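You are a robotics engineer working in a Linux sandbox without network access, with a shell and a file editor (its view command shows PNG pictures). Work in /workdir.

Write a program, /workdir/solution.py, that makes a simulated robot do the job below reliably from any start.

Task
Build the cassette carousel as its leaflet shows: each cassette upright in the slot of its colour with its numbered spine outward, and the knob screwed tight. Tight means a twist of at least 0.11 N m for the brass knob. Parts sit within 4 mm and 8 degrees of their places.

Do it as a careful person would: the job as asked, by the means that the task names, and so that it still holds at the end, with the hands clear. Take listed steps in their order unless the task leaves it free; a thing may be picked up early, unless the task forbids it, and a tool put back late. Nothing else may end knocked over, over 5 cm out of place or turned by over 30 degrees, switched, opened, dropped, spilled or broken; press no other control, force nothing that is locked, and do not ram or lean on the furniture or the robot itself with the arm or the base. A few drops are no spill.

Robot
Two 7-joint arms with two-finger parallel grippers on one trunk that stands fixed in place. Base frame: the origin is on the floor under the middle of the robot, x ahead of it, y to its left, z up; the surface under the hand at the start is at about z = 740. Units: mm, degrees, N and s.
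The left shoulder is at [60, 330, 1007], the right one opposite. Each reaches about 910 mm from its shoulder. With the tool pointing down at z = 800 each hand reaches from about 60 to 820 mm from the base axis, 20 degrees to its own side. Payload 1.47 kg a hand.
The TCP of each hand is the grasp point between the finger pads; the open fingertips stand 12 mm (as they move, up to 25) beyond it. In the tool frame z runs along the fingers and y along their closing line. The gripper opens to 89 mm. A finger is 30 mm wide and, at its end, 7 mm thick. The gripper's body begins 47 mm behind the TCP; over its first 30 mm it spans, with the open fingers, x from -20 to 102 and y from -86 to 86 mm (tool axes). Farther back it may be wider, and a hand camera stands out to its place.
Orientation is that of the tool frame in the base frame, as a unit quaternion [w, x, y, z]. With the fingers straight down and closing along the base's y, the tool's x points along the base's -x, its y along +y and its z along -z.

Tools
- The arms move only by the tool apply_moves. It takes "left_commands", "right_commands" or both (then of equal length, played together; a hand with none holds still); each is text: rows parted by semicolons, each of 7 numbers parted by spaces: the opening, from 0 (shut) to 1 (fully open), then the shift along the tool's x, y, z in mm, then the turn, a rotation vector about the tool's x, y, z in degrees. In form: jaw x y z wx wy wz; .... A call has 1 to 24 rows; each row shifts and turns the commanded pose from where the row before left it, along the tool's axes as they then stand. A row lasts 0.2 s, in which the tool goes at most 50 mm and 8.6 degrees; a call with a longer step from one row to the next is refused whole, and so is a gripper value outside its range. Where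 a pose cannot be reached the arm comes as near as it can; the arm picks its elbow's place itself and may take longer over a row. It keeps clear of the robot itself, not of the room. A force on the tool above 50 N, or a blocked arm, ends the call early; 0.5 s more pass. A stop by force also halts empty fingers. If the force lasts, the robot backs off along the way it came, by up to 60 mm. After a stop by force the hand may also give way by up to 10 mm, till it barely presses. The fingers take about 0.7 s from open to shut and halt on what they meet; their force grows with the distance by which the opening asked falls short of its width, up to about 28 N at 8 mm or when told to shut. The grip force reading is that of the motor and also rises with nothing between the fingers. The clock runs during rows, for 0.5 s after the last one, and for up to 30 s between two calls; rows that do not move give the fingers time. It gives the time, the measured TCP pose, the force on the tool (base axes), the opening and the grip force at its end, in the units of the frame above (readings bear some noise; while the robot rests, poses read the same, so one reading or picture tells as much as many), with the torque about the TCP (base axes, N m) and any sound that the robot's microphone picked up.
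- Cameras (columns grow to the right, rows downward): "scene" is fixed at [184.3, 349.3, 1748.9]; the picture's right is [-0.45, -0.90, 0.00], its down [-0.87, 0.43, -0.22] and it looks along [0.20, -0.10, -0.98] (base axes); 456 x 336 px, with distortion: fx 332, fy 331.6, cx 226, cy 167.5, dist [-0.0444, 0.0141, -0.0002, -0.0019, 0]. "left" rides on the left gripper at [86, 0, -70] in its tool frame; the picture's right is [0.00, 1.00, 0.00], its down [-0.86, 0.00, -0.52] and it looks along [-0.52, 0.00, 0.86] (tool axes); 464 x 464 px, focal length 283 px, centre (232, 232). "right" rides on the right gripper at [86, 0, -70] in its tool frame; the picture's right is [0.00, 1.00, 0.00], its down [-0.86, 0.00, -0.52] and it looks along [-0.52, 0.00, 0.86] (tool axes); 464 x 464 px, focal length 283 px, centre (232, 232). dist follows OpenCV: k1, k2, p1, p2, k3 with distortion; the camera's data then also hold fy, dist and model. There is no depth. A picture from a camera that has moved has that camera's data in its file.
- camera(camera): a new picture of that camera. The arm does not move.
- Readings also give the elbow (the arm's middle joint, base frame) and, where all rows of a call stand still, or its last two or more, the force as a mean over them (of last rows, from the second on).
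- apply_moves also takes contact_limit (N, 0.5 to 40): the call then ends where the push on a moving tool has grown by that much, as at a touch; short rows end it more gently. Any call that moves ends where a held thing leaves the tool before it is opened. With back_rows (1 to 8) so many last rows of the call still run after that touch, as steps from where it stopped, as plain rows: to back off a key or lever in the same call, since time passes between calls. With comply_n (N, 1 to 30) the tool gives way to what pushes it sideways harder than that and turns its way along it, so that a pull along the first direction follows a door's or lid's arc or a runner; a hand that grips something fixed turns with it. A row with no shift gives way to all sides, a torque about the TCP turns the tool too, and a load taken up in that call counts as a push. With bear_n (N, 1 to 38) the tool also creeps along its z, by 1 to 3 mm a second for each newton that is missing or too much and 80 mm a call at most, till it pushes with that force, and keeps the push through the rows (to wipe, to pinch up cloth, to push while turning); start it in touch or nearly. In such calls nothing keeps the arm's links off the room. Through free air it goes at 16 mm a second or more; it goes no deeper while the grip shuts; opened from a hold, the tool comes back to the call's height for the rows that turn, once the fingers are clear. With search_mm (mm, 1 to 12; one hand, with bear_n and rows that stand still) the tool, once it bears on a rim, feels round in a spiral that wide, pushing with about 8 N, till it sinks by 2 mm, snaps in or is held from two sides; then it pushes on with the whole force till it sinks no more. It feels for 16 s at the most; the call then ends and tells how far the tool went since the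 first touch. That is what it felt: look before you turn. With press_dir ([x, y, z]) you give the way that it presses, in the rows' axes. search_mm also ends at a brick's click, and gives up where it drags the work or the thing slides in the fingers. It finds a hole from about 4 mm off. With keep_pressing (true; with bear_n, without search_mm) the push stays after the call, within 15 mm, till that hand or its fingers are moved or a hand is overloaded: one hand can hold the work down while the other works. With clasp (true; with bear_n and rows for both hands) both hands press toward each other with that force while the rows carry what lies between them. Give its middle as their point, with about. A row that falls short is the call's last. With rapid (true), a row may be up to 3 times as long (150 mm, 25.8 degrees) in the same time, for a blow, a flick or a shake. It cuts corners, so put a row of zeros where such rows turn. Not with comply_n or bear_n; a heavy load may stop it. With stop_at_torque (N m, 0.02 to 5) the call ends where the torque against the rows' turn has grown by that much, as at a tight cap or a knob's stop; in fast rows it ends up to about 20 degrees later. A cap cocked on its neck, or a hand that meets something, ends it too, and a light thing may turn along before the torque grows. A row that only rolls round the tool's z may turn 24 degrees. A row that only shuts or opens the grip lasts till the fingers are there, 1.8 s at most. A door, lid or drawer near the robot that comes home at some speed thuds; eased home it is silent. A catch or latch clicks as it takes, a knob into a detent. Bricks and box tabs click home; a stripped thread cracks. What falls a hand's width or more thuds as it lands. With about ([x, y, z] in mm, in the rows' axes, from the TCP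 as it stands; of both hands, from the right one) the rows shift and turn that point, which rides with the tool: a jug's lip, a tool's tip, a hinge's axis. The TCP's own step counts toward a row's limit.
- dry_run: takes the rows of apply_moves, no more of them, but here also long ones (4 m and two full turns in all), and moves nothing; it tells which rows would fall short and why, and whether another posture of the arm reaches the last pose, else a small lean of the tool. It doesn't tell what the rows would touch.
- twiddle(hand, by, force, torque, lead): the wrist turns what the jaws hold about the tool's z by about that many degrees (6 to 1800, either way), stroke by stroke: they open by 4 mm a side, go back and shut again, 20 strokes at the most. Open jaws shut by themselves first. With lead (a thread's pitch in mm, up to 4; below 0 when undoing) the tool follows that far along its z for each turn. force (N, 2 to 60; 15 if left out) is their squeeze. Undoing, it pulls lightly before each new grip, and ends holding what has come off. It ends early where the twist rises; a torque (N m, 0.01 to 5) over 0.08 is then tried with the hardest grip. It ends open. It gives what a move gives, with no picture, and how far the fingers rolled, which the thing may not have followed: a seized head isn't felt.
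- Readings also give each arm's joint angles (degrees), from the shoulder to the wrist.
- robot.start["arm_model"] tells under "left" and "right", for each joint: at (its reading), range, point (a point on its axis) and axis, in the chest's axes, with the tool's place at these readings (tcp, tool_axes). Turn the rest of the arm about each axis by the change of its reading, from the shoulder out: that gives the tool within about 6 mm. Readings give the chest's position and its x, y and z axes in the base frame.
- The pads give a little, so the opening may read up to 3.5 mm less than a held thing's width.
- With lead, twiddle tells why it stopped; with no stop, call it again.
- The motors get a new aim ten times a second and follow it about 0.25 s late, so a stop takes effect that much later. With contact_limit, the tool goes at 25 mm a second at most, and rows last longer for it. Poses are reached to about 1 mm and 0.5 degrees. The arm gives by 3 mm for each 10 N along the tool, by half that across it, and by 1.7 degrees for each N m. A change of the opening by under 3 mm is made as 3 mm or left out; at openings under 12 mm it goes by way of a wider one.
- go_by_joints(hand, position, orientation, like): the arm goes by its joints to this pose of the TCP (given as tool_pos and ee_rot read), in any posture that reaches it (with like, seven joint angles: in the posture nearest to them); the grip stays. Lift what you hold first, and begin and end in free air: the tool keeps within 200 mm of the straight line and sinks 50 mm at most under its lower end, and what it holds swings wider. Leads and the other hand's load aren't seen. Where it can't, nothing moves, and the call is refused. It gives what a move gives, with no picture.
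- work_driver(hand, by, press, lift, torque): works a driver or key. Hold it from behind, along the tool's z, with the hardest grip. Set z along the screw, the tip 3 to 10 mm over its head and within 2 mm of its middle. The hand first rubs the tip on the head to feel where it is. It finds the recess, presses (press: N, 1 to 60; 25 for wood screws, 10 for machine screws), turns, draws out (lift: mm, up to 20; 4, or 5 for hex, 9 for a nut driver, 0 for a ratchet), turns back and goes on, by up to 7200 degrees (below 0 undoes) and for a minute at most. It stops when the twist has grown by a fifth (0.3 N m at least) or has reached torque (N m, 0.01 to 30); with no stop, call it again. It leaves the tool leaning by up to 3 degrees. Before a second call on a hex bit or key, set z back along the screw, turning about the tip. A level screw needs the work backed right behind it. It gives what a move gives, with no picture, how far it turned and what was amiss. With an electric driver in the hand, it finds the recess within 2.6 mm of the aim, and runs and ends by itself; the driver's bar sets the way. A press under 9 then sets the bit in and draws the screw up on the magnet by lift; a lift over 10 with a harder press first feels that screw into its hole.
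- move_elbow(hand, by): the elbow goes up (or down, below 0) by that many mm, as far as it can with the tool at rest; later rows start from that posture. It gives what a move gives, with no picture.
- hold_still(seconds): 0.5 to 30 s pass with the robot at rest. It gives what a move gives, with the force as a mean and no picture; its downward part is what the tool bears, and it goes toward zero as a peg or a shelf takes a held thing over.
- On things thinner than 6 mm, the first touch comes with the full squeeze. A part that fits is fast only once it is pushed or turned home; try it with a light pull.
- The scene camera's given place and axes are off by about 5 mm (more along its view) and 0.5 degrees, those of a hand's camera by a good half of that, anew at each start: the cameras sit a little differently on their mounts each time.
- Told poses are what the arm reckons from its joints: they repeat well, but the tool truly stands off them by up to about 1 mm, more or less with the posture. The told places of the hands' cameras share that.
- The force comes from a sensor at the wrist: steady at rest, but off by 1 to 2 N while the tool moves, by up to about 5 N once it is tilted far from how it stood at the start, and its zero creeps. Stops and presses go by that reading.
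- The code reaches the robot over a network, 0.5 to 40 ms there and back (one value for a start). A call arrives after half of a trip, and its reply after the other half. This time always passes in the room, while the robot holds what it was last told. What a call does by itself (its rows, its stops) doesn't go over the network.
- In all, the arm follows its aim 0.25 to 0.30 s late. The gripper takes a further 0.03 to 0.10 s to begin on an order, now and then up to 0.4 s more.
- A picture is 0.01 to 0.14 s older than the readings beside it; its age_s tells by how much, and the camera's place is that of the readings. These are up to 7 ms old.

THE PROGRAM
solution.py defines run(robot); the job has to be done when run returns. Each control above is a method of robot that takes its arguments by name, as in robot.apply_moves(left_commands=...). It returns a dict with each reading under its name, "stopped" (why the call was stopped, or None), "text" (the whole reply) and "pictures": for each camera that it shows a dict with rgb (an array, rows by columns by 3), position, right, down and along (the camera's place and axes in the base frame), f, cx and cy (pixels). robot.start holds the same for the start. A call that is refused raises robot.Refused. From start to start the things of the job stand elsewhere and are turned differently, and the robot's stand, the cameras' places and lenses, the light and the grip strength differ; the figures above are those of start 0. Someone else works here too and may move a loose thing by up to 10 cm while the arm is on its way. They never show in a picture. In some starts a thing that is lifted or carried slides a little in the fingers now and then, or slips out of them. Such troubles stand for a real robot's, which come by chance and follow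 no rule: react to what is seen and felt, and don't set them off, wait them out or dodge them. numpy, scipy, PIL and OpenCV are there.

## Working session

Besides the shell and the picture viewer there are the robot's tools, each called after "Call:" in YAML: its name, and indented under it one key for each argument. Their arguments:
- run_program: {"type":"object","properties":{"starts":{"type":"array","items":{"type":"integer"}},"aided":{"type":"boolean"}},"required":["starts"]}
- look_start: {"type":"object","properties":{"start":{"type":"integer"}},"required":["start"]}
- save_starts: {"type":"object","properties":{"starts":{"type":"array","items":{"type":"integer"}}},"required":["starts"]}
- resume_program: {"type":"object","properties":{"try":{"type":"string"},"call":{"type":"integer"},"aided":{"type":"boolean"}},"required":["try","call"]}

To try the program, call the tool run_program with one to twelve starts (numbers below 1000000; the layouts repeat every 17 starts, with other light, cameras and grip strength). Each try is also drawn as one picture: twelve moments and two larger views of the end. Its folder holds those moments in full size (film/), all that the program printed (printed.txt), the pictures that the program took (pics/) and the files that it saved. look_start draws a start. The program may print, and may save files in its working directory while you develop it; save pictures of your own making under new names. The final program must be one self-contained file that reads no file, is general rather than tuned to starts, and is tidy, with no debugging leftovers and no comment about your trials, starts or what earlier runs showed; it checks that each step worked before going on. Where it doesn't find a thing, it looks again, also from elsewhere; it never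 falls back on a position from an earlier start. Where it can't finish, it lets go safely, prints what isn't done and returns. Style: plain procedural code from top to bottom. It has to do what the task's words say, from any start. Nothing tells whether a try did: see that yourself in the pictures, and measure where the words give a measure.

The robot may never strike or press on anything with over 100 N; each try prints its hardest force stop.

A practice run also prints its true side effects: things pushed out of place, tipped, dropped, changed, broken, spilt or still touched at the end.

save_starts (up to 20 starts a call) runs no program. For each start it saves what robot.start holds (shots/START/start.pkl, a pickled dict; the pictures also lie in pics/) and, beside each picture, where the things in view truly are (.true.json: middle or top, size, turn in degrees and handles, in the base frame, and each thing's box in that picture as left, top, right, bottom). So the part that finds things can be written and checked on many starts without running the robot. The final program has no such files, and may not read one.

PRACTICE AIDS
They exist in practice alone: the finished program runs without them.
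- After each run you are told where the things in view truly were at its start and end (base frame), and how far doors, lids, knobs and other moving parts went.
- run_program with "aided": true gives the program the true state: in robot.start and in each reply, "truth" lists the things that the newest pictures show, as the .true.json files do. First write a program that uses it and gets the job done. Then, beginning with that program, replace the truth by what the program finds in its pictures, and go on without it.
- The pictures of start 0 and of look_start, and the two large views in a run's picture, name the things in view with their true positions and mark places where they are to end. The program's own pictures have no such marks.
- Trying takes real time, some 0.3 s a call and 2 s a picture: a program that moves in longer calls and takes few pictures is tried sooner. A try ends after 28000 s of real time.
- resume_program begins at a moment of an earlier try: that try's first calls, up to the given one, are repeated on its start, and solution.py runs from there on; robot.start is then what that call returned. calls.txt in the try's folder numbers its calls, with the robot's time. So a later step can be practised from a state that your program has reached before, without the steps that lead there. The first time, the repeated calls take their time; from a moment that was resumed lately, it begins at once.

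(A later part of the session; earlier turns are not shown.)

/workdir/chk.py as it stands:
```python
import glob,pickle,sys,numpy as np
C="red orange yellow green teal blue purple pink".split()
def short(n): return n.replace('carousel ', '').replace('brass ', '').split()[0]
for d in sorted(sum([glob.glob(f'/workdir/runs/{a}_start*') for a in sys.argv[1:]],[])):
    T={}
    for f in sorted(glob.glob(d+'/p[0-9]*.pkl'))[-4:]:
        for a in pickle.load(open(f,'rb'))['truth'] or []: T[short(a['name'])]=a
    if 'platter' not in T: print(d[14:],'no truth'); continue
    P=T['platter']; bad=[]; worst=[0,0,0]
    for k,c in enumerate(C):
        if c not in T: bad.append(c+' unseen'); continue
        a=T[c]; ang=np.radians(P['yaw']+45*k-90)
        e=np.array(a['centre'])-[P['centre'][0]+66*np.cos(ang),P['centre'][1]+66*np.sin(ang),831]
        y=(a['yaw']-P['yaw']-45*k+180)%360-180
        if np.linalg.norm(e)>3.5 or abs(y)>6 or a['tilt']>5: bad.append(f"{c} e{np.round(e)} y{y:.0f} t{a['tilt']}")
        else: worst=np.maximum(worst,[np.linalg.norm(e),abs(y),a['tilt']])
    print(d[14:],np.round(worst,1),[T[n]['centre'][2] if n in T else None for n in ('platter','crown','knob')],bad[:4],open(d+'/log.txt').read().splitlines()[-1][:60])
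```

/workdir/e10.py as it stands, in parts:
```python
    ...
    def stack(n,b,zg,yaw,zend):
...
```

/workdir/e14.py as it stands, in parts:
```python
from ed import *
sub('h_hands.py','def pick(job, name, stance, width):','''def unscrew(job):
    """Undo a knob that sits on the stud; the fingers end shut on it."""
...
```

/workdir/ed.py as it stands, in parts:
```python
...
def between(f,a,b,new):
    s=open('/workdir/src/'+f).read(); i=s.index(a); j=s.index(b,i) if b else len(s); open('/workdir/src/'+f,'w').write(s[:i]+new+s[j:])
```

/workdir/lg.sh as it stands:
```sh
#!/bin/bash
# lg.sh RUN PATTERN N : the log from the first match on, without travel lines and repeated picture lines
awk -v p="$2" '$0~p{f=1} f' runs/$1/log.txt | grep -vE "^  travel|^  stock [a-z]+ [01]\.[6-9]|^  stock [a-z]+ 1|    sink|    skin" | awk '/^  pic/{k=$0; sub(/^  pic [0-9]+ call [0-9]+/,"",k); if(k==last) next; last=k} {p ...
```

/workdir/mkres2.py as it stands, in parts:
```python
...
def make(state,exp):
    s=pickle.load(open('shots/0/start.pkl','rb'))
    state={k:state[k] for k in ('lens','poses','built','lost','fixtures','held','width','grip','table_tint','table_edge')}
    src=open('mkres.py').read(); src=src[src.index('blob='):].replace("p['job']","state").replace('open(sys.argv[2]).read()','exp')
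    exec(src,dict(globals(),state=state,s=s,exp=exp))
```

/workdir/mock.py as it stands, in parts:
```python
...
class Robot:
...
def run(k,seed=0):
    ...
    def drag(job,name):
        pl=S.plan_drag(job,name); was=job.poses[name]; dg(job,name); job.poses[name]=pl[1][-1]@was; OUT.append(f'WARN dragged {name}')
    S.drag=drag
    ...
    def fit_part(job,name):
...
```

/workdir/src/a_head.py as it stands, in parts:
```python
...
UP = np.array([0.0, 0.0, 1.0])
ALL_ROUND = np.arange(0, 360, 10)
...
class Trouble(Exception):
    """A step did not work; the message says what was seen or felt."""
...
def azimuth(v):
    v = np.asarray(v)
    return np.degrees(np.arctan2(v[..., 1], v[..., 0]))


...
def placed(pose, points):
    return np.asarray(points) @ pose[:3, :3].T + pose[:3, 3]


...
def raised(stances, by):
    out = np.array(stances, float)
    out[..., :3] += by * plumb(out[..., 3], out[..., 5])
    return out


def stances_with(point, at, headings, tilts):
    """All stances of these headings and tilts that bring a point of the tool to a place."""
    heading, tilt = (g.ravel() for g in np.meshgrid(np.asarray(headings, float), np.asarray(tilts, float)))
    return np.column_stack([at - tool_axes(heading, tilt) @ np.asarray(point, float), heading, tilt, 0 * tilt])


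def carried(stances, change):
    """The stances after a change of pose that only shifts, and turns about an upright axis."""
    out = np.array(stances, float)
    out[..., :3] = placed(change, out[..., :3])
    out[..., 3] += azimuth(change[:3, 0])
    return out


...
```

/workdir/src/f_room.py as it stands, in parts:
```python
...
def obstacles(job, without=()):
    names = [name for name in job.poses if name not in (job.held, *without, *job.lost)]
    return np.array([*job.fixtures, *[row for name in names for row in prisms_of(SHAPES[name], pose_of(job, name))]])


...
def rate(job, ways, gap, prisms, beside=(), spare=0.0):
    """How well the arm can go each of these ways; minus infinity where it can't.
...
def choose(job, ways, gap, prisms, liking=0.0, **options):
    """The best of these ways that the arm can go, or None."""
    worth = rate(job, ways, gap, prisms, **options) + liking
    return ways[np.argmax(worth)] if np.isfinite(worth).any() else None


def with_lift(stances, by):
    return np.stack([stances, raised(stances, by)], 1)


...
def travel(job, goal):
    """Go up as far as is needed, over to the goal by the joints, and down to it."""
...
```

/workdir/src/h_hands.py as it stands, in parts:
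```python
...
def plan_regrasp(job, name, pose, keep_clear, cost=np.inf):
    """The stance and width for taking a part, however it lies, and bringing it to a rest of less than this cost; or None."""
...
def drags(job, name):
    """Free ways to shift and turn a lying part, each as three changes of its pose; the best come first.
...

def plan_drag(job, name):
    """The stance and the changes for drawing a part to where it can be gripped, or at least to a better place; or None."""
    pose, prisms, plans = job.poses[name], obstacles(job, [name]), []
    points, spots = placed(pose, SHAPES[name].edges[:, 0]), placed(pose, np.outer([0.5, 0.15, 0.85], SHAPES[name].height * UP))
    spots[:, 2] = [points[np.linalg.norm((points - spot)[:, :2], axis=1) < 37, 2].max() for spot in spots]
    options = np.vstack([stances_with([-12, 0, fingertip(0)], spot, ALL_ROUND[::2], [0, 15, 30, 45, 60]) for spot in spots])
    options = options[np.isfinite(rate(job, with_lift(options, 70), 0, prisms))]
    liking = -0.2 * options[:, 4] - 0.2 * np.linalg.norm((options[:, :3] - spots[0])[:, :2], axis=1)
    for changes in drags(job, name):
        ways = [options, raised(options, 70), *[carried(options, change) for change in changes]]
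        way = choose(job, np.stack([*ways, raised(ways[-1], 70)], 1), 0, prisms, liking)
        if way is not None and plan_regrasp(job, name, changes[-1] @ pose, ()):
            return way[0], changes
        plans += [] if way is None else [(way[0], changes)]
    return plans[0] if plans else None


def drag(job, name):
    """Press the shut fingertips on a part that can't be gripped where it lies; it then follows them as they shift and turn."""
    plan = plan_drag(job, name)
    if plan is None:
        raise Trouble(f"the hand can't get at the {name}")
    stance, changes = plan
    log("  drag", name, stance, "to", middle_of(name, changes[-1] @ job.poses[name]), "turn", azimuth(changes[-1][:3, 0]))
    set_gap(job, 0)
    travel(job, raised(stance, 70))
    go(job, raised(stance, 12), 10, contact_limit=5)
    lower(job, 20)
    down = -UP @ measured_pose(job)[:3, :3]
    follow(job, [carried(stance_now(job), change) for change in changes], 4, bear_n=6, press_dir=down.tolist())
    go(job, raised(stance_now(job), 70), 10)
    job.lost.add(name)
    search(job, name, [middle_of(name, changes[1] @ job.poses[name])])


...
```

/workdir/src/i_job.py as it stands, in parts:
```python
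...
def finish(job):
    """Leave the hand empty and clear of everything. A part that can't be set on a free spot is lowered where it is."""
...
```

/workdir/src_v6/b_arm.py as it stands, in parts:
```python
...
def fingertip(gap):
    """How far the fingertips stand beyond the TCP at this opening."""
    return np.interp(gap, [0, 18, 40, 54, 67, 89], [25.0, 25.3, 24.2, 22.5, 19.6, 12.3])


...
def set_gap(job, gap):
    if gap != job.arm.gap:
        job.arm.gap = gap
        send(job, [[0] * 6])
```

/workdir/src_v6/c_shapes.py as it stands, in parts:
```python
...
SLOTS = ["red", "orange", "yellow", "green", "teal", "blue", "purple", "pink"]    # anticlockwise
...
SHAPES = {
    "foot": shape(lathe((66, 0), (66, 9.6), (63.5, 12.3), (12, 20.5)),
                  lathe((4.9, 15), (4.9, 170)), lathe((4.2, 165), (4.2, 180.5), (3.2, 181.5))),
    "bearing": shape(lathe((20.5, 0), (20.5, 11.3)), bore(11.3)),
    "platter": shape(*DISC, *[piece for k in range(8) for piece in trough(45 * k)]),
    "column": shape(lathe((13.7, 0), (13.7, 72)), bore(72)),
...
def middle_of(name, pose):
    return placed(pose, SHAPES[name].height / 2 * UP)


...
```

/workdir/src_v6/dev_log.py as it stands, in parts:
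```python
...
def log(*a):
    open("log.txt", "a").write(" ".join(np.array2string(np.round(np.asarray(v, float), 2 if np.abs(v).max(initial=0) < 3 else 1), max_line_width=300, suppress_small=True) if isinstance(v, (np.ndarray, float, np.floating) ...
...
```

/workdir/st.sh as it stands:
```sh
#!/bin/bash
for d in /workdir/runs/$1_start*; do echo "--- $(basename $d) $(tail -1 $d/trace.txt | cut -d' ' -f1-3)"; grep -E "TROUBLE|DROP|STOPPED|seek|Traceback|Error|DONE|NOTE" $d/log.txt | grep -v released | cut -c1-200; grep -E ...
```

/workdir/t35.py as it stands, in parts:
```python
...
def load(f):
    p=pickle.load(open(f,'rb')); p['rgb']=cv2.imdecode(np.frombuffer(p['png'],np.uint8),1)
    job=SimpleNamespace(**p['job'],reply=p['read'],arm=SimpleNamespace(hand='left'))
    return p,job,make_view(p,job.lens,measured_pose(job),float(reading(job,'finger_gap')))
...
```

```bash
cd /workdir && grep -E "drag|regrasp|examined|rest|TROUBLE|==|DONE|!" runs/045_start212/log.txt | grep -v "contact\|push" | cut -c1-170 | head -40; ./mk.sh dev_log.py; (OMP_NUM_THREADS=1 timeout 560 python3 mock.py 0 > v/a.txt &  OMP_NUM_THREADS=1 timeout 560 python3 mock.py 11 > v/b.txt; wait); cut -c1-230 v/a.txt v/b.txt
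```

```text
  examined purple 1.17 [838.9 389.9 748.1] lean 90.1 x [-0.97 -0.25 -0.  ]
== purple 761.1
  regrasp purple -2.76 [841.1 409.9 764.8 174.7 -20.    0.2] 69 lean 0 tilt 70.1 tried 1
  drag purple [827.2 427.5 784.1 340.   30.    0. ] to [869.2 407.4 748.1] turn 70.
    ! apply_moves call 58  the force on the tool changed by as much as  [0.1 0.2 1. ]
    ! apply_moves call 59  the force on the tool changed by as much as  [0.  0.4 1. ]
  examined purple 1.21 [855.2 381.5 748.3] lean 90.6 x [0.87 0.5  0.01]
  regrasp purple -53. [866.8 410.7 766.6   9.9  30.   -0.3] 69 lean 90 tilt 29.4 tried 1
  drag purple [834.2 415.3 784.1 340.   30.    0. ] to [872.7 411.8 748.3] turn 70.
    ! apply_moves call 101  the force on the tool changed by as much as  [0.3 0.3 0.8]
    ! apply_moves call 102  the force on the tool changed by as much as  [ 0.1 -0.2  1.1]
  examined purple 1.17 [863.9 377.9 748.4] lean 90.5 x [-0.76 -0.65  0.  ]
  regrasp purple -20.1 [849.  416.8 765.7 165.5 -30.   -0. ] 69 lean 0 tilt 60.5 tried 1
  drag purple [861.9 378.7 784.5 340.   30.    0. ] to [863.9 412.9 748.4] turn 35.
    ! apply_moves call 143  the force on the tool changed by as much as  [ 0.  -0.2  0.9]
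    ! apply_moves call 144  the force on the tool changed by as much as  [ 0.1 -0.1  0.9]
  examined purple 1.1 [865.9 410.7 748.2] lean 90.7 x [-0.46 -0.89  0.  ]
  regrasp purple -54.3 [852.1 417.8 765.4 152.9 -30.   -0. ] 69 lean 0 tilt 60.7 tried 1
  rest purple 0 [516.9 342.7 810.1  80.   60.7   0. ]
    ! apply_moves call 192  the force on the tool changed by as much as  [ 0.1 -0.1  0.6]
    ! apply_moves call 193  the force on the tool changed by as much as  [ 0.2 -0.1  0.4]
  examined purple 1.23 [520.6 362.1 794.5] lean 0. x [ 0.99 -0.17  0.  ]
    ! apply_moves call 258  the force on the tool changed by as much as  [ 0.1 -0.2  0.5]
== blue 1098.7
    ! apply_moves call 298  the force on the tool changed by as much as  [-0.2 -0.2  0.5]
== teal 1148.5
    ! apply_moves call 338  the force on the tool changed by as much as  [-0.2 -0.4  0.8]
== crown 1199.7
    ! apply_moves call 378  the force on the tool changed by as much as  [0.7 0.4 0.7]
== knob 1251.5
  regrasp knob 31.4 [856.2 275.7 774.3  20.   30.    0. ] 31.6 lean 0 tilt 30. tried 1
  rest knob 0 [526.4 273.7 775.   60.   30.1   0. ]
    ! apply_moves call 400  the force on the tool changed by as much as  [-0.2 -0.2 -0.4]
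    ! apply_moves call 401  the force on the tool changed by as much as  [-0.2  0.  -0.1]
  examined knob 1.32 [530.  277.7 755.5] lean 0. x [ 1. -0. -0.]
    ! apply_moves call 442  the force on the tool changed by as much as  [ 0.2 -0.2 -1.6]
    ! twiddle call 447 the twist at the wrist rose to the torque ask [-0.1  0.1  0.1]
== tightening the knob 1485.5
    ! twiddle call 472 the twist at the wrist rose to the torque ask [-0.1  0.4 -0.1]
DONE []
0 0 calls 575 16s least 18.9 via 0 ['WARN J7 148'] DONE [] turns ['-60'] re kno:-20>-20.0/0
1 0 calls 681 19s least 18.5 via 0 ['WARN J7 148'] DONE [] turns ['-60', '-60', '60', '60', '60'] re col:30>30.0/0 cro:0>0.0/0
2 0 calls 585 14s least 19.9 via 1 ['WARN J7 153'] DONE [] turns ['-60'] re kno:30>30.0/0
3 0 calls 562 11s least 19.9 via 0 ['WARN J7 152'] DONE [] turns ['60', '60', '60', '60'] re 
4 0 calls 651 17s least 13.6 via 2 ['WARN J7 152'] DONE [] turns ['-60'] re cro:0>0.0/0 tea:-10>-10.0/0
5 0 calls 551 10s least 19.5 via 0 ['WARN J7 144'] DONE [] turns ['-60', '-60'] re 
6 0 calls 580 11s least 19.6 via 0 ['WARN J7 150'] DONE [] turns ['-60', '-60', '60', '60', '60'] re 
7 0 calls 552 10s least 19.9 via 0 ['WARN J7 147'] DONE [] turns ['-60', '-60'] re 
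8 0 calls 665 17s least 19.9 via 0 ['WARN J7 149'] DONE [] turns ['60', '60', '60', '60', '60'] re kno:30>30.0/0
9 0 calls 616 18s least 18.8 via 0 ['WARN J7 154'] DONE [] turns ['-60', '-60', '60', '60', '60'] re kno:0>0.0/0
10 0 calls 515 10s least 19.1 via 0 ['WARN J7 149'] DONE [] turns [] re 
11 0 calls 600 14s least 19.2 via 0 ['WARN J7 150'] DONE [] turns ['-60', '60', '60', '60'] re 
12 0 calls 673 19s least 19.9 via 1 ['WARN J7 152'] DONE [] turns ['-60', '-60', '60', '60', '60', '60'] re kno:-20>-20.0/0
13 0 calls 638 17s least 19.7 via 0 ['WARN J7 154'] DONE [] turns ['60', '60', '60', '60', '60', '60'] re kno:-20>-20.0/0
14 0 calls 515 10s least 19.8 via 0 ['WARN J7 146'] DONE [] turns [] re 
15 0 calls 606 14s least 19.0 via 0 ['WARN J7 151'] DONE [] turns ['-60', '-60', '60', '60', '60'] re 
16 0 calls 639 18s least 19.4 via 0 ['WARN J7 150'] DONE [] turns ['-60', '-60', '-60', '-60'] re col:30>30.0/0
0 11 calls 835 28s least 18.9 via 0 ['WARN J7 148'] DONE [] turns ['-60'] re kno:-20>-20.0/0 col:-30>-300.0/-180 gre:50>-40.0/90 gre:50>-40.0/0 ora:60>-30.0/90 ora:50>-40.0/0
1 11 calls 949 33s least 19.3 via 6 ['WARN dragged pink', 'WARN J7 148'] DONE [] turns ['-60', '-60', '60', '60', '60'] re col:30>30.0/0 cro:0>0.0/0 col:-20>70.0/0 ora:-20>70.0/0 pin:20>20.0/-90 pin:20>20.0/-90 pin:20>20.0/-90 pin
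2 11 calls 924 30s least 8.0 via 9 ['WARN J7 153'] DONE [] turns ['-60'] re col:0>-0.0/-90 col:-10>80.0/0 yel:-40>50.0/0 pin:10>10.0/0 yel:-40>50.0/0 tea:60>-30.0/90 tea:-10>80.0/0 kno:30>30.0/0
3 11 calls 712 21s least 19.9 via 0 ['WARN J7 152'] DONE [] turns ['60', '60', '60', '60'] re yel:-10>80.0/0 ora:-40>50.0/0 cro:-30>78.0/-72
4 11 calls 908 36s least 3.0 via 5 ['WARN dragged red', 'WARN J7 152'] DONE [] turns ['-60'] re cro:0>0.0/0 col:-20>-290.0/-180 red:-30>60.0/0 red:-30>60.0/0 red:-30>60.0/0 pur:-10>-10.0/90 pur:50>-40.0/0 tea:-10>-10.0/0
5 11 calls 872 32s least 16.5 via 4 ['WARN J7 154'] DONE [] turns ['-60', '-60'] re pur:0>90.0/0 kno:-20>-20.0/0 pur:0>90.0/0 blu:50>-40.0/90 blu:-30>60.0/0 kno:-30>60.0/-90 kno:-10>68.0/-12
6 11 calls 1002 40s least 2.6 via 6 ['WARN dragged purple', 'WARN J7 150'] DONE [] turns ['-60', '-60', '60', '60', '60'] re bea:-10>50.0/-30 yel:-30>60.0/-90 blu:0>0.0/0 yel:-30>60.0/-90 red:0>0.0/0 yel:-30>60.0/-90 yel:-10>80.0/
7 11 calls 1033 50s least 15.9 via 8 ['WARN dragged pink', 'WARN J7 147'] DONE [] turns ['-60', '-60'] re pin:10>10.0/-90 pin:10>10.0/-90 pin:10>10.0/-90 pin:-20>70.0/0 blu:-40>50.0/-90 blu:-30>60.0/0 kno:-20>-3.0/90 kno:-30>60.0/
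8 11 calls 871 35s least 3.7 via 4 ['WARN dragged knob', 'WARN J7 149'] DONE [] turns ['60', '60', '60', '60', '60'] re gre:5.000e+01>-40.0/0 pur:-30>60.0/0 kno:20>20.0/90 kno:20>20.0/90 kno:20>20.0/90 kno:-30>60.0/0
9 11 calls 813 28s least 18.8 via 0 ['WARN J7 154'] DONE [] turns ['-60', '-60', '60', '60', '60'] re kno:0>0.0/0 col:50>-40.0/-180 gre:-10>-10.0/90 gre:50>-40.0/0 tea:-40>50.0/0
10 11 calls 848 30s least 19.1 via 4 ['WARN reach [626. 480. 864.  -0.  50.   0.] [ -68.   33.   50.  112. -169.   -0.  136.] -12', 'WARN reach [626. 480. 859.   0.  50.  -0.] [  -6.   18.   -8.  121. -233.   15.  225.] -66', 'WAR
11 11 calls 989 34s least 3.0 via 8 ['WARN reach [449. 433. 768.  40.  50.  -0.] [ -96. -134.   94.  155.  -46.  -81.  161.] -26', 'WARN reach [449. 433. 769.  40.  50.  -0.] [-108. -173.   72.  150.  -35. -104.  193.] -65', 'WARN
12 11 calls 946 30s least 19.9 via 3 ['WARN J7 152'] DONE [] turns ['-60', '-60', '60', '60', '60', '60'] re kno:-20>-20.0/0 ora:50>-40.0/90 ora:50>-40.0/0 tea:0>90.0/0 kno:60>-30.0/90 kno:-30>60.0/0
```

```bash
cd /workdir && python3 - <<'E'
from ed import *
between('h_hands.py','def plan_drag(','''    travel(job, raised(stance, 70))''','''def plan_drag(job, name, gap):
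    """The stance and the changes for drawing a part to where it can be gripped, or at least to a better place; or None."""
    pose, prisms, plans = job.poses[name], obstacles(job, [name]), []
    points, length = placed(pose, SHAPES[name].edges[:, 0]), SHAPES[name].height
    spots = placed(pose, np.outer([length / 2, 10 + gap / 2, length - 10 - gap / 2], UP))
    spots[:, 2] = [points[np.linalg.norm((points - spot)[:, :2], axis=1) < 37, 2].max() for spot in spots]
    options = np.vstack([stances_with([-12, 0, fingertip(gap)], spot, ALL_ROUND[::2], [0, 15, 30, 45, 60]) for spot in spots])
    options = options[np.isfinite(rate(job, with_lift(options, 70), gap, prisms))]
    liking = -0.2 * options[:, 4] - 0.2 * np.linalg.norm((options[:, :3] - spots[0])[:, :2], axis=1)
    for changes in drags(job, name):
        ways = [options, raised(options, 70), *[carried(options, change) for change in changes]]
        way = choose(job, np.stack([*ways, raised(ways[-1], 70)], 1), gap, prisms, liking)
        if way is not None and plan_regrasp(job, name, changes[-1] @ pose, ()):
            return way[0], changes
        plans += [] if way is None else [(way[0], changes)]
    return plans[0] if plans else None


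def drag(job, name):
    """Press the fingertips on a part that can't be gripped where it lies, and draw it along. On a level face they are spread."""
    gap = 52 * (name in SLOTS and abs(job.poses[name][2, 1]) > 0.998)
    plan = plan_drag(job, name, gap)
    if plan is None and gap:
        gap, plan = 0, plan_drag(job, name, 0)
    if plan is None:
        raise Trouble(f"the hand can't get at the {name}")
    stance, changes = plan
    log("  drag", name, gap, stance, "to", middle_of(name, changes[-1] @ job.poses[name]), "turn", azimuth(changes[-1][:3, 0]))
    set_gap(job, gap)
''')
s=open('mock.py').read()
s=s.replace("pl=S.plan_drag(job,name);","pl=S.plan_drag(job,name,52*(name in S.SLOTS and abs(job.poses[name][2,1])>.998)) or S.plan_drag(job,name,0);")
open('mock.py','w').write(s)
E
./mk.sh dev_log.py; for k in 10 11; do OMP_NUM_THREADS=1 python3 mock.py 11 $k >/dev/null; grep -B4 -A2 -m1 "WARN reach" v/mock.txt | cut -c1-220; done; python3 - <<'E'
import pickle,mkres2
job,out=pickle.load(open('s212.pkl','rb')); job.poses['purple']=out[0][1]; job.lost=set()
mkres2.make(vars(job),'''
def experiment(job):
    fit_part(job,'purple'); finish(job)
''')
E
```

```text
  travel [562.9 185.5 930.2 183.    0.    0. ] to [589.1 342.  925.7  79.8 -40.    0. ] up 965.7 via 0 cost 7.0 least 30.8
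  picked blue [589.1 342.  808.6  79.8 -40.    0. ] gap 16.6
    then blue 25.3 [662.4 480.  791.9   0.  -10.   -0. ] 16.6 lean 0 tilt 80.0 tried 1
  travel [589.1 342.  853.6  79.8 -40.    0. ] to [625.9 480.  864.1   0.   50.    0. ] up 1093.6 via 2 cost 25.0 least 40.5
WARN reach [626. 480. 864.  -0.  50.   0.] [ -68.   33.   50.  112. -169.   -0.  136.] -12
  rest blue -90 [625.9 480.  788.7   0.   50.    0. ]
WARN reach [626. 480. 859.   0.  50.  -0.] [  -6.   18.   -8.  121. -233.   15.  225.] -66
  picked purple [517.4 502.5 821.5 -87.8 -40.    0. ] gap 16.6
    then purple 29.5 [481.2 459.4 780.6  40.  -30.    0. ] 16.6 lean 0 tilt 60.0 tried 1
  travel [517.4 502.5 866.5 -87.8 -40.   -0. ] to [449.3 432.6 853.9  40.   50.    0. ] up 893.9 via 0 cost 2.0 least 36.1
  rest purple -90 [449.3 432.6 778.5  40.   50.    0. ]
WARN reach [449. 433. 768.  40.  50.  -0.] [ -96. -134.   94.  155.  -46.  -81.  161.] -26
WARN reach [449. 433. 769.  40.  50.  -0.] [-108. -173.   72.  150.  -35. -104.  193.] -65
WARN reach [449. 433. 769.  40.  50.  -0.] [-170. -177.    9.  149.  -32. -107.  199.] -69
```

Call:
resume_program:
  try: "042_start212"
  call: 523
  aided: true

```text
start 212: the program ran to its end; ended at 979 s after 185 calls; force stops 0; side effects: none; picture: runs/046_start212/film.png
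truly, at the start (base frame, mm): carousel foot middle [749.0, 114.0, 831.0], turned 159.0 degrees; brass bearing middle [537.0, 364.0, 745.0], turned 67.0 degrees; carousel platter middle [743.0, -145.0, 763.0], turned -7.0 degrees; red cassette case middle [752.0, 348.0, 798.0], turned -90.0 degrees; orange cassette case middle [648.0, 302.0, 798.0], turned -90.0 degrees; yellow cassette case middle [752.0, 256.0, 798.0], turned -90.0 degrees; green cassette case middle [648.0, 394.0, 798.0], turned -90.0 degrees; teal cassette case middle [648.0, 256.0, 798.0], turned -90.0 degrees; blue cassette case middle [752.0, 302.0, 798.0], turned -90.0 degrees; purple cassette case middle [648.0, 348.0, 798.0], turned -90.0 degrees; pink cassette case middle [752.0, 394.0, 798.0], turned -90.0 degrees; carousel column middle [542.0, 95.0, 776.0], turned -65.0 degrees; carousel crown middle [506.0, -69.0, 750.0], turned -141.0 degrees; brass knob middle [862.0, 278.0, 755.0], turned 71.0 degrees; lantern post middle [555.0, -317.0, 828.0], turned -90.0 degrees; lantern post middle [555.0, -369.0, 828.0], turned 90.0 degrees
truly, at the end (base frame, mm): carousel foot middle [685.0, 118.0, 831.0], turned 158.0 degrees; carousel platter middle [685.0, 118.0, 794.0], turned -100.0 degrees; red cassette case middle [619.0, 130.0, 831.0], turned -100.0 degrees; orange cassette case middle [629.0, 81.0, 831.0], turned -56.0 degrees; yellow cassette case middle [672.0, 53.0, 832.0], turned -10.0 degrees; green cassette case middle [722.0, 63.0, 832.0], turned 35.0 degrees; teal cassette case middle [648.0, 256.0, 798.0], turned -90.0 degrees; blue cassette case middle [752.0, 302.0, 798.0], turned -90.0 degrees; purple cassette case middle [695.0, 183.0, 831.0], turned 169.0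 degrees; pink cassette case middle [647.0, 173.0, 831.0], turned -145.0 degrees; carousel column middle [684.0, 118.0, 853.0], turned 120.0 degrees; carousel crown middle [506.0, -69.0, 750.0], turned -141.0 degrees; brass knob middle [862.0, 278.0, 755.0], turned 71.0 degrees; lantern post middle [555.0, -473.0, 828.0], turned -90.0 degrees; lantern post middle [555.0, -421.0, 828.0], turned 0.0 degrees; brass post cap middle [525.0, -575.0, 753.0], turned 90.0 degrees
```

```bash
cd /workdir && grep -E "drag|regrasp|examined|rest|TROUBLE|==|DONE|Error" runs/046_start212/log.txt | cut -c1-170 | head -40
```

```text
  regrasp purple 3.1 [825.8 411.3 764.2 174.7 -20.    0.3] 69 lean 0 tilt 70.2 tried 1
  drag purple 52 [838.2 390.5 782.3 320.   30.    0. ] to [869.3 407.4 748.1] turn 70.
  examined purple 1.16 [861.5 401.4 748.3] lean 90.7 x [-0.69 -0.72 -0.  ]
  regrasp purple -9.7 [871.5 405.3 771.1  -8.8  40.   -0.1] 69 lean 0 tilt -50.7 tried 1
  drag purple 52 [847.2 414.6 782.2 340.   30.    0. ] to [896.5 401.4 748.3] turn 35.
  examined purple 1.08 [895.6 400.6 748.3] lean 90.7 x [0.23 0.97 0.  ]
  regrasp purple -10.3 [870.4 406.6 765.9 166.5 -30.    0. ] 69 lean 0 tilt 60.7 tried 1
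  rest purple 0 [510.6 203.8 819.1  60.   60.8   0. ]
  examined purple 1.28 [521.5 220.  794.5] lean 0. x [ 0.87 -0.5   0.  ]
```

```bash
cd /workdir && rm -f src/dev_res.py && cp -r src src_v7 && ./mk.sh dev_log.py; (OMP_NUM_THREADS=1 timeout 560 python3 mock.py 3 > v/a.txt &  OMP_NUM_THREADS=1 timeout 560 python3 mock.py 12 4 5 8 9 12 13 14 15 16 0 2 > v/b.txt; wait); cut -c1-150 v/a.txt v/b.txt | sed "s/'WARN J7 1..'//; s/turns.*//"; ./mk.sh dev_log.py dev_drop.py
```

```text
0 3 calls 597 16s least 19.9 via 0 ['MOVED foot [514. 162.]', ] DONE [] 
1 3 calls 667 20s least 19.6 via 0 ['MOVED platter [733. -48.]', ] DONE [] 
2 3 calls 580 15s least 19.1 via 1 ['MOVED crown [ 452. -170.]', ] DONE [] 
3 3 calls 561 11s least 18.8 via 0 ['MOVED bearing [741. 250.]', ] DONE [] 
4 3 calls 572 13s least 18.9 via 0 ['MOVED crown [800. 176.]', ] DONE [] 
5 3 calls 526 11s least 19.2 via 0 ['MOVED platter [730. -85.]', ] DONE [] 
6 3 calls 568 12s least 13.3 via 0 ['MOVED crown [463. 172.]', ] DONE [] 
7 3 calls 531 10s least 19.4 via 0 ['MOVED knob [284. 134.]', ] DONE [] 
8 3 calls 653 17s least 19.1 via 0 ['MOVED column [479.  94.]', ] DONE [] 
9 3 calls 635 24s least 18.8 via 0 ['MOVED column [536. 130.]', ] DONE [] 
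10 3 calls 549 11s least 18.7 via 0 ['MOVED foot [578. 160.]', ] DONE [] 
11 3 calls 600 13s least 19.9 via 0 ['MOVED bearing [562. 169.]', ] DONE [] 
12 3 calls 673 15s least 19.9 via 0 ['MOVED foot [800. 202.]', ] DONE [] 
13 3 calls 611 15s least 14.9 via 0 ['MOVED platter [ 662. -109.]', ] DONE [] 
14 3 calls 544 10s least 18.9 via 0 ['MOVED bearing [400.  62.]', ] DONE [] 
15 3 calls 593 12s least 18.6 via 0 ['MOVED column [532.  44.]', ] DONE [] 
16 3 calls 652 16s least 19.0 via 0 ['MOVED foot [703. 108.]', ] DONE [] 
4 12 calls 480 24s least -0.2 via 2 ['TROUBLE there is no free way for the hand'] DONE ['blue', 'teal',  
5 12 calls 887 30s least 16.8 via 5 [] DONE [] 
8 12 calls 815 27s least 19.1 via 0 [] DONE [] 
9 12 calls 933 33s least 13.8 via 1 ['WARN dragged pink', ] DONE [] 
12 12 calls 937 37s least 19.9 via 5 ['WARN dragged red', ] DONE [] 
13 12 calls 866 27s least 18.4 via 2 [] DONE [] 
14 12 calls 715 22s least 19.8 via 0 [] DONE [] 
15 12 calls 295 15s least -8.5 via 1 ['WARN reach [485. 138. 833. -40.  40.  -0.] [ -59.   31.   68.  138. -131.    4.   88.] -8', 'WARN reach [485. 1
16 12 calls 850 25s least 17.9 via 0 [] DONE [] 
0 12 calls 849 27s least 4.1 via 2 [] DONE [] 
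2 12 calls 823 32s least 16.5 via 1 ['WARN dragged red', ] DONE [] 
```

Call:
run_program:
  starts: [8,13,4,12]
  aided: true

```text
start 8: the program ran to its end; ended at 1890 s after 1310 calls; force stops 0; side effects: carousel tape pink was dropped, not set down; carousel tape yellow was dropped, not set down; carousel tape blue was dropped, not set down; picture: runs/047_start8/film.png
truly, at the start (base frame, mm): carousel foot middle [749.0, 114.0, 831.0], turned 159.0 degrees; brass bearing middle [537.0, 365.0, 745.0], turned 67.0 degrees; carousel platter middle [743.0, -144.0, 763.0], turned -7.0 degrees; red cassette case middle [752.0, 348.0, 798.0], turned -90.0 degrees; orange cassette case middle [648.0, 302.0, 798.0], turned -90.0 degrees; yellow cassette case middle [752.0, 256.0, 798.0], turned -90.0 degrees; green cassette case middle [648.0, 394.0, 798.0], turned -90.0 degrees; teal cassette case middle [648.0, 256.0, 798.0], turned -90.0 degrees; blue cassette case middle [752.0, 302.0, 798.0], turned -90.0 degrees; purple cassette case middle [648.0, 348.0, 798.0], turned -90.0 degrees; pink cassette case middle [752.0, 394.0, 798.0], turned -90.0 degrees; carousel column middle [542.0, 95.0, 776.0], turned -65.0 degrees; carousel crown middle [506.0, -69.0, 750.0], turned -141.0 degrees; brass knob middle [862.0, 278.0, 755.0], turned 71.0 degrees; lantern post middle [555.0, -317.0, 828.0], turned -90.0 degrees; lantern post middle [555.0, -369.0, 828.0], turned 90.0 degrees
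truly, at the end (base frame, mm): carousel platter middle [686.0, 121.0, 794.0], turned 6.0 degrees; red cassette case middle [692.0, 54.0, 831.0], turned 6.0 degrees; orange cassette case middle [737.0, 78.0, 831.0], turned 51.0 degrees; yellow cassette case middle [547.0, 200.0, 748.0], turned -105.0 degrees; green cassette case middle [728.0, 171.0, 831.0], turned 141.0 degrees; teal cassette case middle [679.0, 185.0, 831.0], turned -174.0 degrees; blue cassette case middle [634.0, 163.0, 831.0], turned -129.0 degrees; purple cassette case middle [619.0, 114.0, 831.0], turned -85.0 degrees; pink cassette case middle [548.0, 328.0, 750.0], turned -120.0 degrees; carousel crown middle [686.0, 121.0, 899.0], turned -141.0 degrees; brass knob middle [686.0, 120.0, 925.0], turned 43.0 degrees; lantern post middle [555.0, -473.0, 828.0], turned -90.0 degrees; lantern post middle [555.0, -421.0, 828.0], turned 0.0 degrees; brass post cap middle [525.0, -575.0, 753.0], turned 90.0 degrees; lantern post middle [555.0, -369.0, 828.0], turned 90.0 degrees

start 13: the program ran to its end; ended at 1643 s after 1126 calls; force stops 0; side effects: carousel tape teal was dropped, not set down; carousel tape purple was dropped, not set down; carousel tape yellow was dropped, not set down; picture: runs/047_start13/film.png
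truly, at the start (base frame, mm): carousel foot middle [652.0, 71.0, 831.0], turned -168.0 degrees; brass bearing middle [502.0, 446.0, 745.0], turned -70.0 degrees; carousel platter middle [687.0, -158.0, 763.0], turned -14.0 degrees; red cassette case middle [702.0, 348.0, 798.0], turned -90.0 degrees; orange cassette case middle [598.0, 302.0, 798.0], turned -90.0 degrees; yellow cassette case middle [702.0, 256.0, 798.0], turned -90.0 degrees; green cassette case middle [598.0, 394.0, 798.0], turned -90.0 degrees; teal cassette case middle [598.0, 256.0, 798.0], turned -90.0 degrees; blue cassette case middle [702.0, 302.0, 798.0], turned -90.0 degrees; purple cassette case middle [598.0, 348.0, 798.0], turned -90.0 degrees; pink cassette case middle [702.0, 394.0, 798.0], turned -90.0 degrees; carousel column middle [491.0, 332.0, 776.0], turned -128.0 degrees; carousel crown middle [483.0, -57.0, 750.0], turned 157.0 degrees; brass knob middle [643.0, 206.0, 755.0], turned 55.0 degrees; lantern post middle [505.0, -317.0, 828.0], turned -90.0 degrees
truly, at the end (base frame, mm): carousel platter middle [651.0, 71.0, 794.0], turned 14.0 degrees; red cassette case middle [667.0, 7.0, 831.0], turned 14.0 degrees; orange cassette case middle [708.0, 36.0, 831.0], turned 59.0 degrees; yellow cassette case middle [715.0, 86.0, 831.0], turned 104.0 degrees; green cassette case middle [685.0, 126.0, 831.0], turned 149.0 degrees; teal cassette case middle [636.0, 134.0, 831.0], turned -166.0 degrees; blue cassette case middle [594.0, 105.0, 831.0], turned -121.0 degrees; purple cassette case middle [586.0, 55.0, 831.0], turned -76.0 degrees; pink cassette case middle [617.0, 14.0, 831.0], turned -31.0 degrees; carousel crown middle [651.0, 70.0, 899.0], turned 146.0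 degrees; brass knob middle [652.0, 71.0, 925.0], turned 78.0 degrees; lantern post middle [505.0, -473.0, 828.0], turned -90.0 degrees; lantern post middle [505.0, -421.0, 828.0], turned 0.0 degrees; lantern post middle [505.0, -369.0, 828.0], turned 90.0 degrees; brass post cap middle [475.0, -575.0, 753.0], turned 90.0 degrees; lantern post middle [505.0, -317.0, 828.0], turned -90.0 degrees

start 4: the program ran to its end; ended at 1689 s after 1141 calls; force stops 0; side effects: carousel tape blue was dropped, not set down; carousel tape yellow was dropped, not set down; carousel tape red was dropped, not set down; picture: runs/047_start4/film.png
truly, at the start (base frame, mm): carousel foot middle [587.0, 112.0, 831.0], turned -17.0 degrees; brass bearing middle [783.0, 81.0, 745.0], turned -120.0 degrees; carousel platter middle [645.0, -122.0, 763.0], turned -103.0 degrees; red cassette case middle [702.0, 348.0, 798.0], turned -90.0 degrees; orange cassette case middle [598.0, 302.0, 798.0], turned -90.0 degrees; yellow cassette case middle [702.0, 256.0, 798.0], turned -90.0 degrees; green cassette case middle [598.0, 394.0, 798.0], turned -90.0 degrees; teal cassette case middle [598.0, 256.0, 798.0], turned -90.0 degrees; blue cassette case middle [702.0, 302.0, 798.0], turned -90.0 degrees; purple cassette case middle [598.0, 348.0, 798.0], turned -90.0 degrees; pink cassette case middle [702.0, 394.0, 798.0], turned -90.0 degrees; carousel column middle [464.0, 319.0, 776.0], turned -176.0 degrees; carousel crown middle [733.0, 173.0, 750.0], turned -99.0 degrees; brass knob middle [564.0, 459.0, 755.0], turned 83.0 degrees; lantern post middle [505.0, -317.0, 828.0], turned -90.0 degrees; lantern post middle [505.0, -369.0, 828.0], turned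 90.0 degrees
truly, at the end (base frame, mm): carousel platter middle [587.0, 112.0, 794.0], turned 145.0 degrees; red cassette case middle [623.0, 166.0, 831.0], turned 146.0 degrees; orange cassette case middle [574.0, 177.0, 831.0], turned -170.0 degrees; yellow cassette case middle [532.0, 151.0, 831.0], turned -125.0 degrees; green cassette case middle [521.0, 100.0, 831.0], turned -80.0 degrees; teal cassette case middle [549.0, 58.0, 831.0], turned -34.0 degrees; blue cassette case middle [599.0, 47.0, 831.0], turned 10.0 degrees; purple cassette case middle [641.0, 75.0, 831.0], turned 55.0 degrees; pink cassette case middle [651.0, 125.0, 831.0], turned 100.0 degrees; carousel crown middle [587.0, 113.0, 899.0], turned -118.0 degrees; brass knob middle [587.0, 112.0, 925.0], turned -75.0 degrees; lantern post middle [505.0, -473.0, 828.0], turned -90.0 degrees; lantern post middle [505.0, -421.0, 828.0], turned 0.0 degrees; lantern post middle [505.0, -369.0, 828.0], turned 90.0 degrees; brass post cap middle [475.0, -575.0, 753.0], turned 90.0 degrees; lantern post middle [505.0, -317.0, 828.0], turned -90.0 degrees

start 12: the program ran to its end; ended at 2045 s after 1415 calls; force stops 0; side effects: carousel tape orange was dropped, not set down; carousel tape blue was dropped, not set down; carousel tape purple was dropped, not set down; picture: runs/047_start12/film.png
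truly, at the start (base frame, mm): carousel foot middle [723.0, 192.0, 831.0], turned 148.0 degrees; brass bearing middle [590.0, 265.0, 745.0], turned -9.0 degrees; carousel platter middle [705.0, -64.0, 763.0], turned -93.0 degrees; red cassette case middle [752.0, 448.0, 798.0], turned -90.0 degrees; orange cassette case middle [648.0, 402.0, 798.0], turned -90.0 degrees; yellow cassette case middle [752.0, 356.0, 798.0], turned -90.0 degrees; green cassette case middle [648.0, 494.0, 798.0], turned -90.0 degrees; teal cassette case middle [648.0, 356.0, 798.0], turned -90.0 degrees; blue cassette case middle [752.0, 402.0, 798.0], turned -90.0 degrees; purple cassette case middle [648.0, 448.0, 798.0], turned -90.0 degrees; pink cassette case middle [752.0, 494.0, 798.0], turned -90.0 degrees; carousel column middle [512.0, 349.0, 776.0], turned 83.0 degrees; carousel crown middle [532.0, 17.0, 750.0], turned 177.0 degrees; brass knob middle [550.0, 172.0, 755.0], turned 43.0 degrees; lantern post middle [555.0, -217.0, 828.0], turned -90.0 degrees; paper panel middle [673.0, -250.0, 811.0], turned -90.0 degrees
truly, at the end (base frame, mm): carousel platter middle [703.0, 191.0, 794.0], turned 14.0 degrees; red cassette case middle [718.0, 127.0, 831.0], turned 14.0 degrees; orange cassette case middle [759.0, 156.0, 831.0], turned 59.0 degrees; yellow cassette case middle [766.0, 206.0, 831.0], turned 104.0 degrees; green cassette case middle [737.0, 247.0, 831.0], turned 149.0 degrees; teal cassette case middle [688.0, 255.0, 831.0], turned -165.0 degrees; blue cassette case middle [646.0, 225.0, 831.0], turned -121.0 degrees; purple cassette case middle [638.0, 175.0, 831.0], turned -77.0 degrees; pink cassette case middle [668.0, 134.0, 831.0], turned -31.0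 degrees; carousel column middle [703.0, 191.0, 853.0], turned 92.0 degrees; carousel crown middle [703.0, 191.0, 899.0], turned -156.0 degrees; brass knob middle [703.0, 191.0, 925.0], turned 96.0 degrees; brass post cap middle [525.0, -475.0, 753.0], turned 90.0 degrees
```

```bash
cd /workdir; ./st.sh 047; python3 chk.py 047; grep -h -A12 "  drag" runs/047*/log.txt | grep -E "drag|examined" | cut -c1-160
```

```text
--- 047_start12 1414 2045.3 1712
TROUBLE the platter left the fingers
DROP yellow from [754.5 349.5 842.7] foot [703.7 191.2]
DROP orange from [666.1 246.8 906.6] foot [703.8 190.7]
DROP purple from [655.2 450.6 869.7] foot [703.6 190.9]
TROUBLE the hand met something on its way
DROP blue from [689.4 261.3 906.7] foot [703.4 190.7]
TROUBLE the teal left the fingers
    NOTE by rows [  20.1  -37.8   -3.8  140.5 -110.7   37.2  160.5] [-79.4 -87.3  72.5 157.9 -62.4 -49.8 125.9]
DONE []
  grip platter 0.5 0.5 [0. 0. 0.] 0.26
  grip purple 0.32 0.99 [-11.3  -0.    0.6] 6.
  grip purple 0.34 1. [-10.8  -0.    1.8] 5.2
  grip purple 0.48 0.48 [0. 0. 0.] 0.21
  grip teal 0.05 0.85 [0.47 0.09 2.13] 1.18
--- 047_start13 1126 1643.4 1457
DROP yellow from [703.4 256.1 944.8] foot [652.3  71. ]
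DROP red from [702.5 350.5 812.9] foot [652.   71.3]
DROP purple from [648.7 137.5 906.3] foot [651.8  71.1]
DROP teal from [595.6 257.7 858.8] foot [651.7  70.9]
DONE []
  grip yellow -0.06 1.13 [ 0.6 -0.2 -5.3] 0.07
  grip pink 0.2 0.91 [-0.1 -0.1 -6.1] 0.36
--- 047_start4 1140 1688.6 1404
DROP yellow from [699.4 256.6 908.5] foot [586.8 112.9]
DROP red from [577.3 180.  956.6] foot [586.9 112.2]
DROP purple from [597.7 349.2 821.1] foot [586.7 112. ]
    NOTE by rows [ -1.9   7.6  -9.8 131.  -50.6 -13.   44.6] [  8.1 -18.1  18.1 144.8 -53.2  61.2 116.2]
DROP blue from [709.  301.5 900.2] foot [586.4 113. ]
DONE []
  grip bearing 0.55 0.85 [-1.72  0.22 -0.86] 1.38
  grip orange -0.04 0.86 [ -0.    0.1 -10.9] 0.14
  grip teal -0. 1.03 [ -0.7  -0.2 -16.6] 0.3
--- 047_start8 1310 1890.4 1502
DROP yellow from [670.8 183.1 957.5] foot [687.4 121.1]
TROUBLE the yellow can't be found
NOTE skip yellow the yellow can't be found [ 670.7  182.1 1012. ] 1.04
TROUBLE the yellow can't be found
DROP orange from [648.5 300.4 801.6] foot [687.1 121.4]
DROP pink from [754.7 397.9 942.5] foot [686.8 121. ]
TROUBLE the pink can't be found
NOTE skip pink the pink can't be found [519.4 308.7 764.9] 90.1
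TROUBLE the pink can't be found
DROP blue from [719.6 247.7 954.3] foot [687.  120.9]
DONE []
  grip green 0.48 0.48 [0. 0. 0.] 0.16
  grip purple 0.08 0.81 [ -0.2  -0.  -10. ] 0.25
  grip purple 0.29 1.11 [-0.4 -0.1 -3.9] 0.3
  grip teal 0.37 1.25 [ 0.   0.1 -5.7] 0.87
047_start12 [1.4 1.  0. ] [794.0, 899.0, 925.0] [] DONE []
047_start13 [1.6 0.  0. ] [794.0, 899.0, 925.0] [] DONE []
047_start4 [1.9 1.  0. ] [794.0, 899.0, 925.0] [] DONE []
047_start8 [1.6 1.  0. ] [794.0, 899.0, 925.0] ['yellow e[-205.   72.  -83.] y159 t90', 'pink e[-96. 258. -81.] y-81 t88'] DONE []
  drag yellow 52 [798.7 210.6 782.   40.   15.    0. ] to [811.8 237.2 748.5] turn -70.
```

```bash
cd /workdir && ./lg.sh 047_start8 "DROP yellow" 45 150; echo; ./lg.sh 047_start8 "DROP pink" 60 150 | grep -v "!"
```

```text
DROP yellow from [670.8 183.1 957.5] foot [687.4 121.1]
TROUBLE released
  pic 25 call 250 yellow [576.0, 214.0, 770.0] y-53.0 t104 z[740.0, 800.0]
  vote yellow 0.47 [556.1 186.  764. ]
  examined yellow 0.49 [622.2 214.2 782.8] lean 73.5 x [ 0.1   0.96 -0.27]
  vote yellow 0.42 [628.1 234.  788. ]
  examined yellow 0. [648.1 257.6 798.1] lean 179.8 x [ 1.   -0.03 -0.  ]
  vote yellow 0.33 [562.1 246.  776. ]
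  spine [] []
  examined yellow 0.5 [621.9 214.1 782. ] lean 73.7 x [ 0.1   0.96 -0.26]
  examined yellow 0. [648.  257.4 798.2] lean 179.9 x [ 1.   -0.03  0.  ]
  vote yellow 0.31 [598.1 294.  908. ]
  examined yellow 0. [648.  257.5 798.5] lean 179.8 x [ 1.   -0.02  0.  ]
TROUBLE the yellow can't be found
  vote yellow 0.43 [628.1 222.  812. ]
  examined yellow 0. [648.1 257.7 797.8] lean 179.7 x [ 1.   -0.03  0.  ]
  vote yellow 0.38 [562.1 186.  776. ]
  examined yellow 0.39 [619.1 212.  775.6] lean 83.1 x [-0.11 -0.96  0.26]
  vote yellow 0.3 [934.1 144.  800. ]
  examined yellow 0. [951.2 122.  752. ] lean 90. x [1.   0.06 0.02]
  vote yellow 0.24 [730.1 276.  776. ]
  examined yellow 0. [752.2 303.9 797.4] lean 179.9 x [ 1.   -0.01 -0.  ]
NOTE skip yellow the yellow can't be found [ 670.7  182.1 1012. ] 1.04
TROUBLE the yellow can't be found
  pic 64 call 448
== orange 624.
foot [687. 121. 740.] spare 6.9 reach 661.1
  relocate foot 0.99 [687.3 121.  740. ] 18.2 moved [0.38 0.06]
  relocate foot 0.98 [687.1 121.4 740. ] 70.4 moved [-0.21  0.39]
  relocate orange 1.02 [648.3 302.6 744. ] -179.8 moved [ 0.2  -0.93]
  picked orange [648.3 302.6 851.3   0.2   0.    0. ] gap 16.8
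DROP orange from [648.5 300.4 801.6] foot [687.1 121.4]
TROUBLE released
  pic 73 call 496 orange [648.0, 302.0, 798.0] y-90.0 t0 z[744.0, 853.0]
  vote orange 0.49 [664.1 294.  824. ]
  spine [2.94] [0.09 0.15]
  examined orange 1.1 [648.1 302.8 798.3] lean 0. x [-1.    0.01  0.  ]
== orange 715.9
foot [686.6 121.1 740. ] spare 7.3 reach 660.7
  pic 84 call 543
  relocate orange 1.09 [648.5 303.  743.8] -179.4 moved [0.46 0.17]
  picked orange [648.5 303.  851.1 360.6   0.    0. ] gap 16.8
  pic 85 call 553 orange [658.0, 180.0, 962.0] y-154.0 t0 z[907.0, 1017.0]
  relocate foot 1.01 [686.4 121.2 740. ] 70.5 moved [-0.12  0.17]
  grip orange 1. 1. [0. 0. 0.] 0.32

DROP pink from [754.7 397.9 942.5] foot [686.8 121. ]
TROUBLE released
  pic 93 call 626 pink [765.0, 458.0, 757.0] y90.0 t100 z[738.0, 777.0]
  vote pink 0.52 [730.1 420.  764. ]
  spine [3.2] []
  examined pink 1.33 [764.6 459.1 757.3] lean 100.3 x [-0.95  0.3  -0.06]
  spine [] []
  examined pink 1.49 [764.5 459.3 757.2] lean 100.3 x [ 0.95 -0.3   0.05]
== pink 900.3
foot [686.8 121.2 740. ] spare 7.2 reach 660.8
    then pink -2.5 [518.8 303.  766.7  80.  -30.   -0. ] 69 lean 0 tilt 60. tried 1
  regrasp pink -44.2 [751.1 419.8 779.5  72.8  10.    2.9] 69 lean -90 tilt 20.3 tried 1
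  pic 105 call 687
  relocate pink 1.67 [748.5 408.2 766.9] -17.2 moved [ 0.36 -0.04]
  picked pink [751.5 419.8 779.5  72.8  10.    2.9] gap 69.3
    then pink -1.64 [518.8 303.  766.7  80.  -30.   -0. ] 69 lean 0 tilt 60. tried 1
  pic 106 call 698 pink [519.0, 309.0, 825.0] y-173.0 t90 z[816.0, 834.0]
  grip pink 1.54 1.54 [0. 0. 0.] 90.1
  rest pink -90 [512.2 265.7 762.9  80.   20.5   0. ]
  pic 107 call 713
  examined pink 0. [521.7 307.6 756.4] lean 99.1 x [-0.98  0.21 -0.  ]
TROUBLE the pink can't be found
  vote pink 0.5 [934.1 192.  800. ]
  pic 116 call 751 pink [521.0, 307.0, 757.0] y78.0 t99 z[740.0, 774.0]
  examined pink 0. [944.8 225.6 753.1] lean 88.9 x [1.   0.06 0.04]
  vote pink 0.25 [580.1 510.  788. ]
  examined pink 0. [588.5 513.7 774.9] lean 89.7 x [ 0.01 -0.04 -1.  ]
  vote pink 0.25 [502.1 324.  764. ]
  examined pink 0. [521.5 307.7 756.5] lean 99.1 x [-0.98  0.21 -0.  ]
  vote pink 0.23 [706.1 198.  788. ]
  examined pink 0. [656.  172.9 797.2] lean 179.6 x [-0.3   0.95  0.  ]
NOTE skip pink the pink can't be found [519.4 308.7 764.9] 90.1
TROUBLE the pink can't be found
  pic 128 call 830
== purple 1126.1
foot [686.9 121.2 740. ] spare 7.1 reach 660.9
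  relocate foot 0.95 [686.8 121.  740. ] 121.5 moved [-0.13 -0.19]
  relocate foot 0.92 [686.6 121.3 740. ] 172.9 moved [-0.15  0.29]
  relocate purple 1.36 [648.6 348.8 744. ] -180. moved [ 0.29 -0.6 ]
  picked purple [648.6 348.8 851.3   0.    0.    0. ] gap 16.8
  pic 137 call 873 purple [693.0, 187.0, 950.0] y173.0 t0 z[896.0, 1005.0]
  relocate foot 0.94 [686.2 121.3 740. ] 173.2 moved [-0.45  0.04]
  grip purple 0.08 0.81 [ -0.2  -0.  -10. ] 0.25
  pic 138 call 877 purple [694.0, 186.0, 890.0] y173.0 t0 z[835.0, 945.0]
  relocate foot 0.99 [686.1 120.8 740. ] 173.3 moved [-0.1  -0.55]
  grip purple 0.29 1.11 [-0.4 -0.1 -3.9] 0.3
  aim purple [-0.91  0.43] (0, 0)
== blue 1179.8
foot [686.1 120.8 740. ] spare 7.7 reach 660.3
  pic 139 call 890
  relocate foot 0.93 [686.1 121.2 740. ] 173.1 moved [0.05 0.44]
  relocate foot 0.82 [687.  120.9 740. ] -135.5 moved [ 0.85 -0.27]
  relocate blue 1.11 [752.4 302.6 744. ] -179.9 moved [ 0.07 -1.12]
  picked blue [752.2 302.6 853.5 360.1  10.    0. ] gap 16.8
DROP blue from [719.6 247.7 954.3] foot [687.  120.9]
TROUBLE released
  pic 142 call 918 blue [655.0, 373.0, 766.0] y31.0 t90 z[758.0, 775.0]
```

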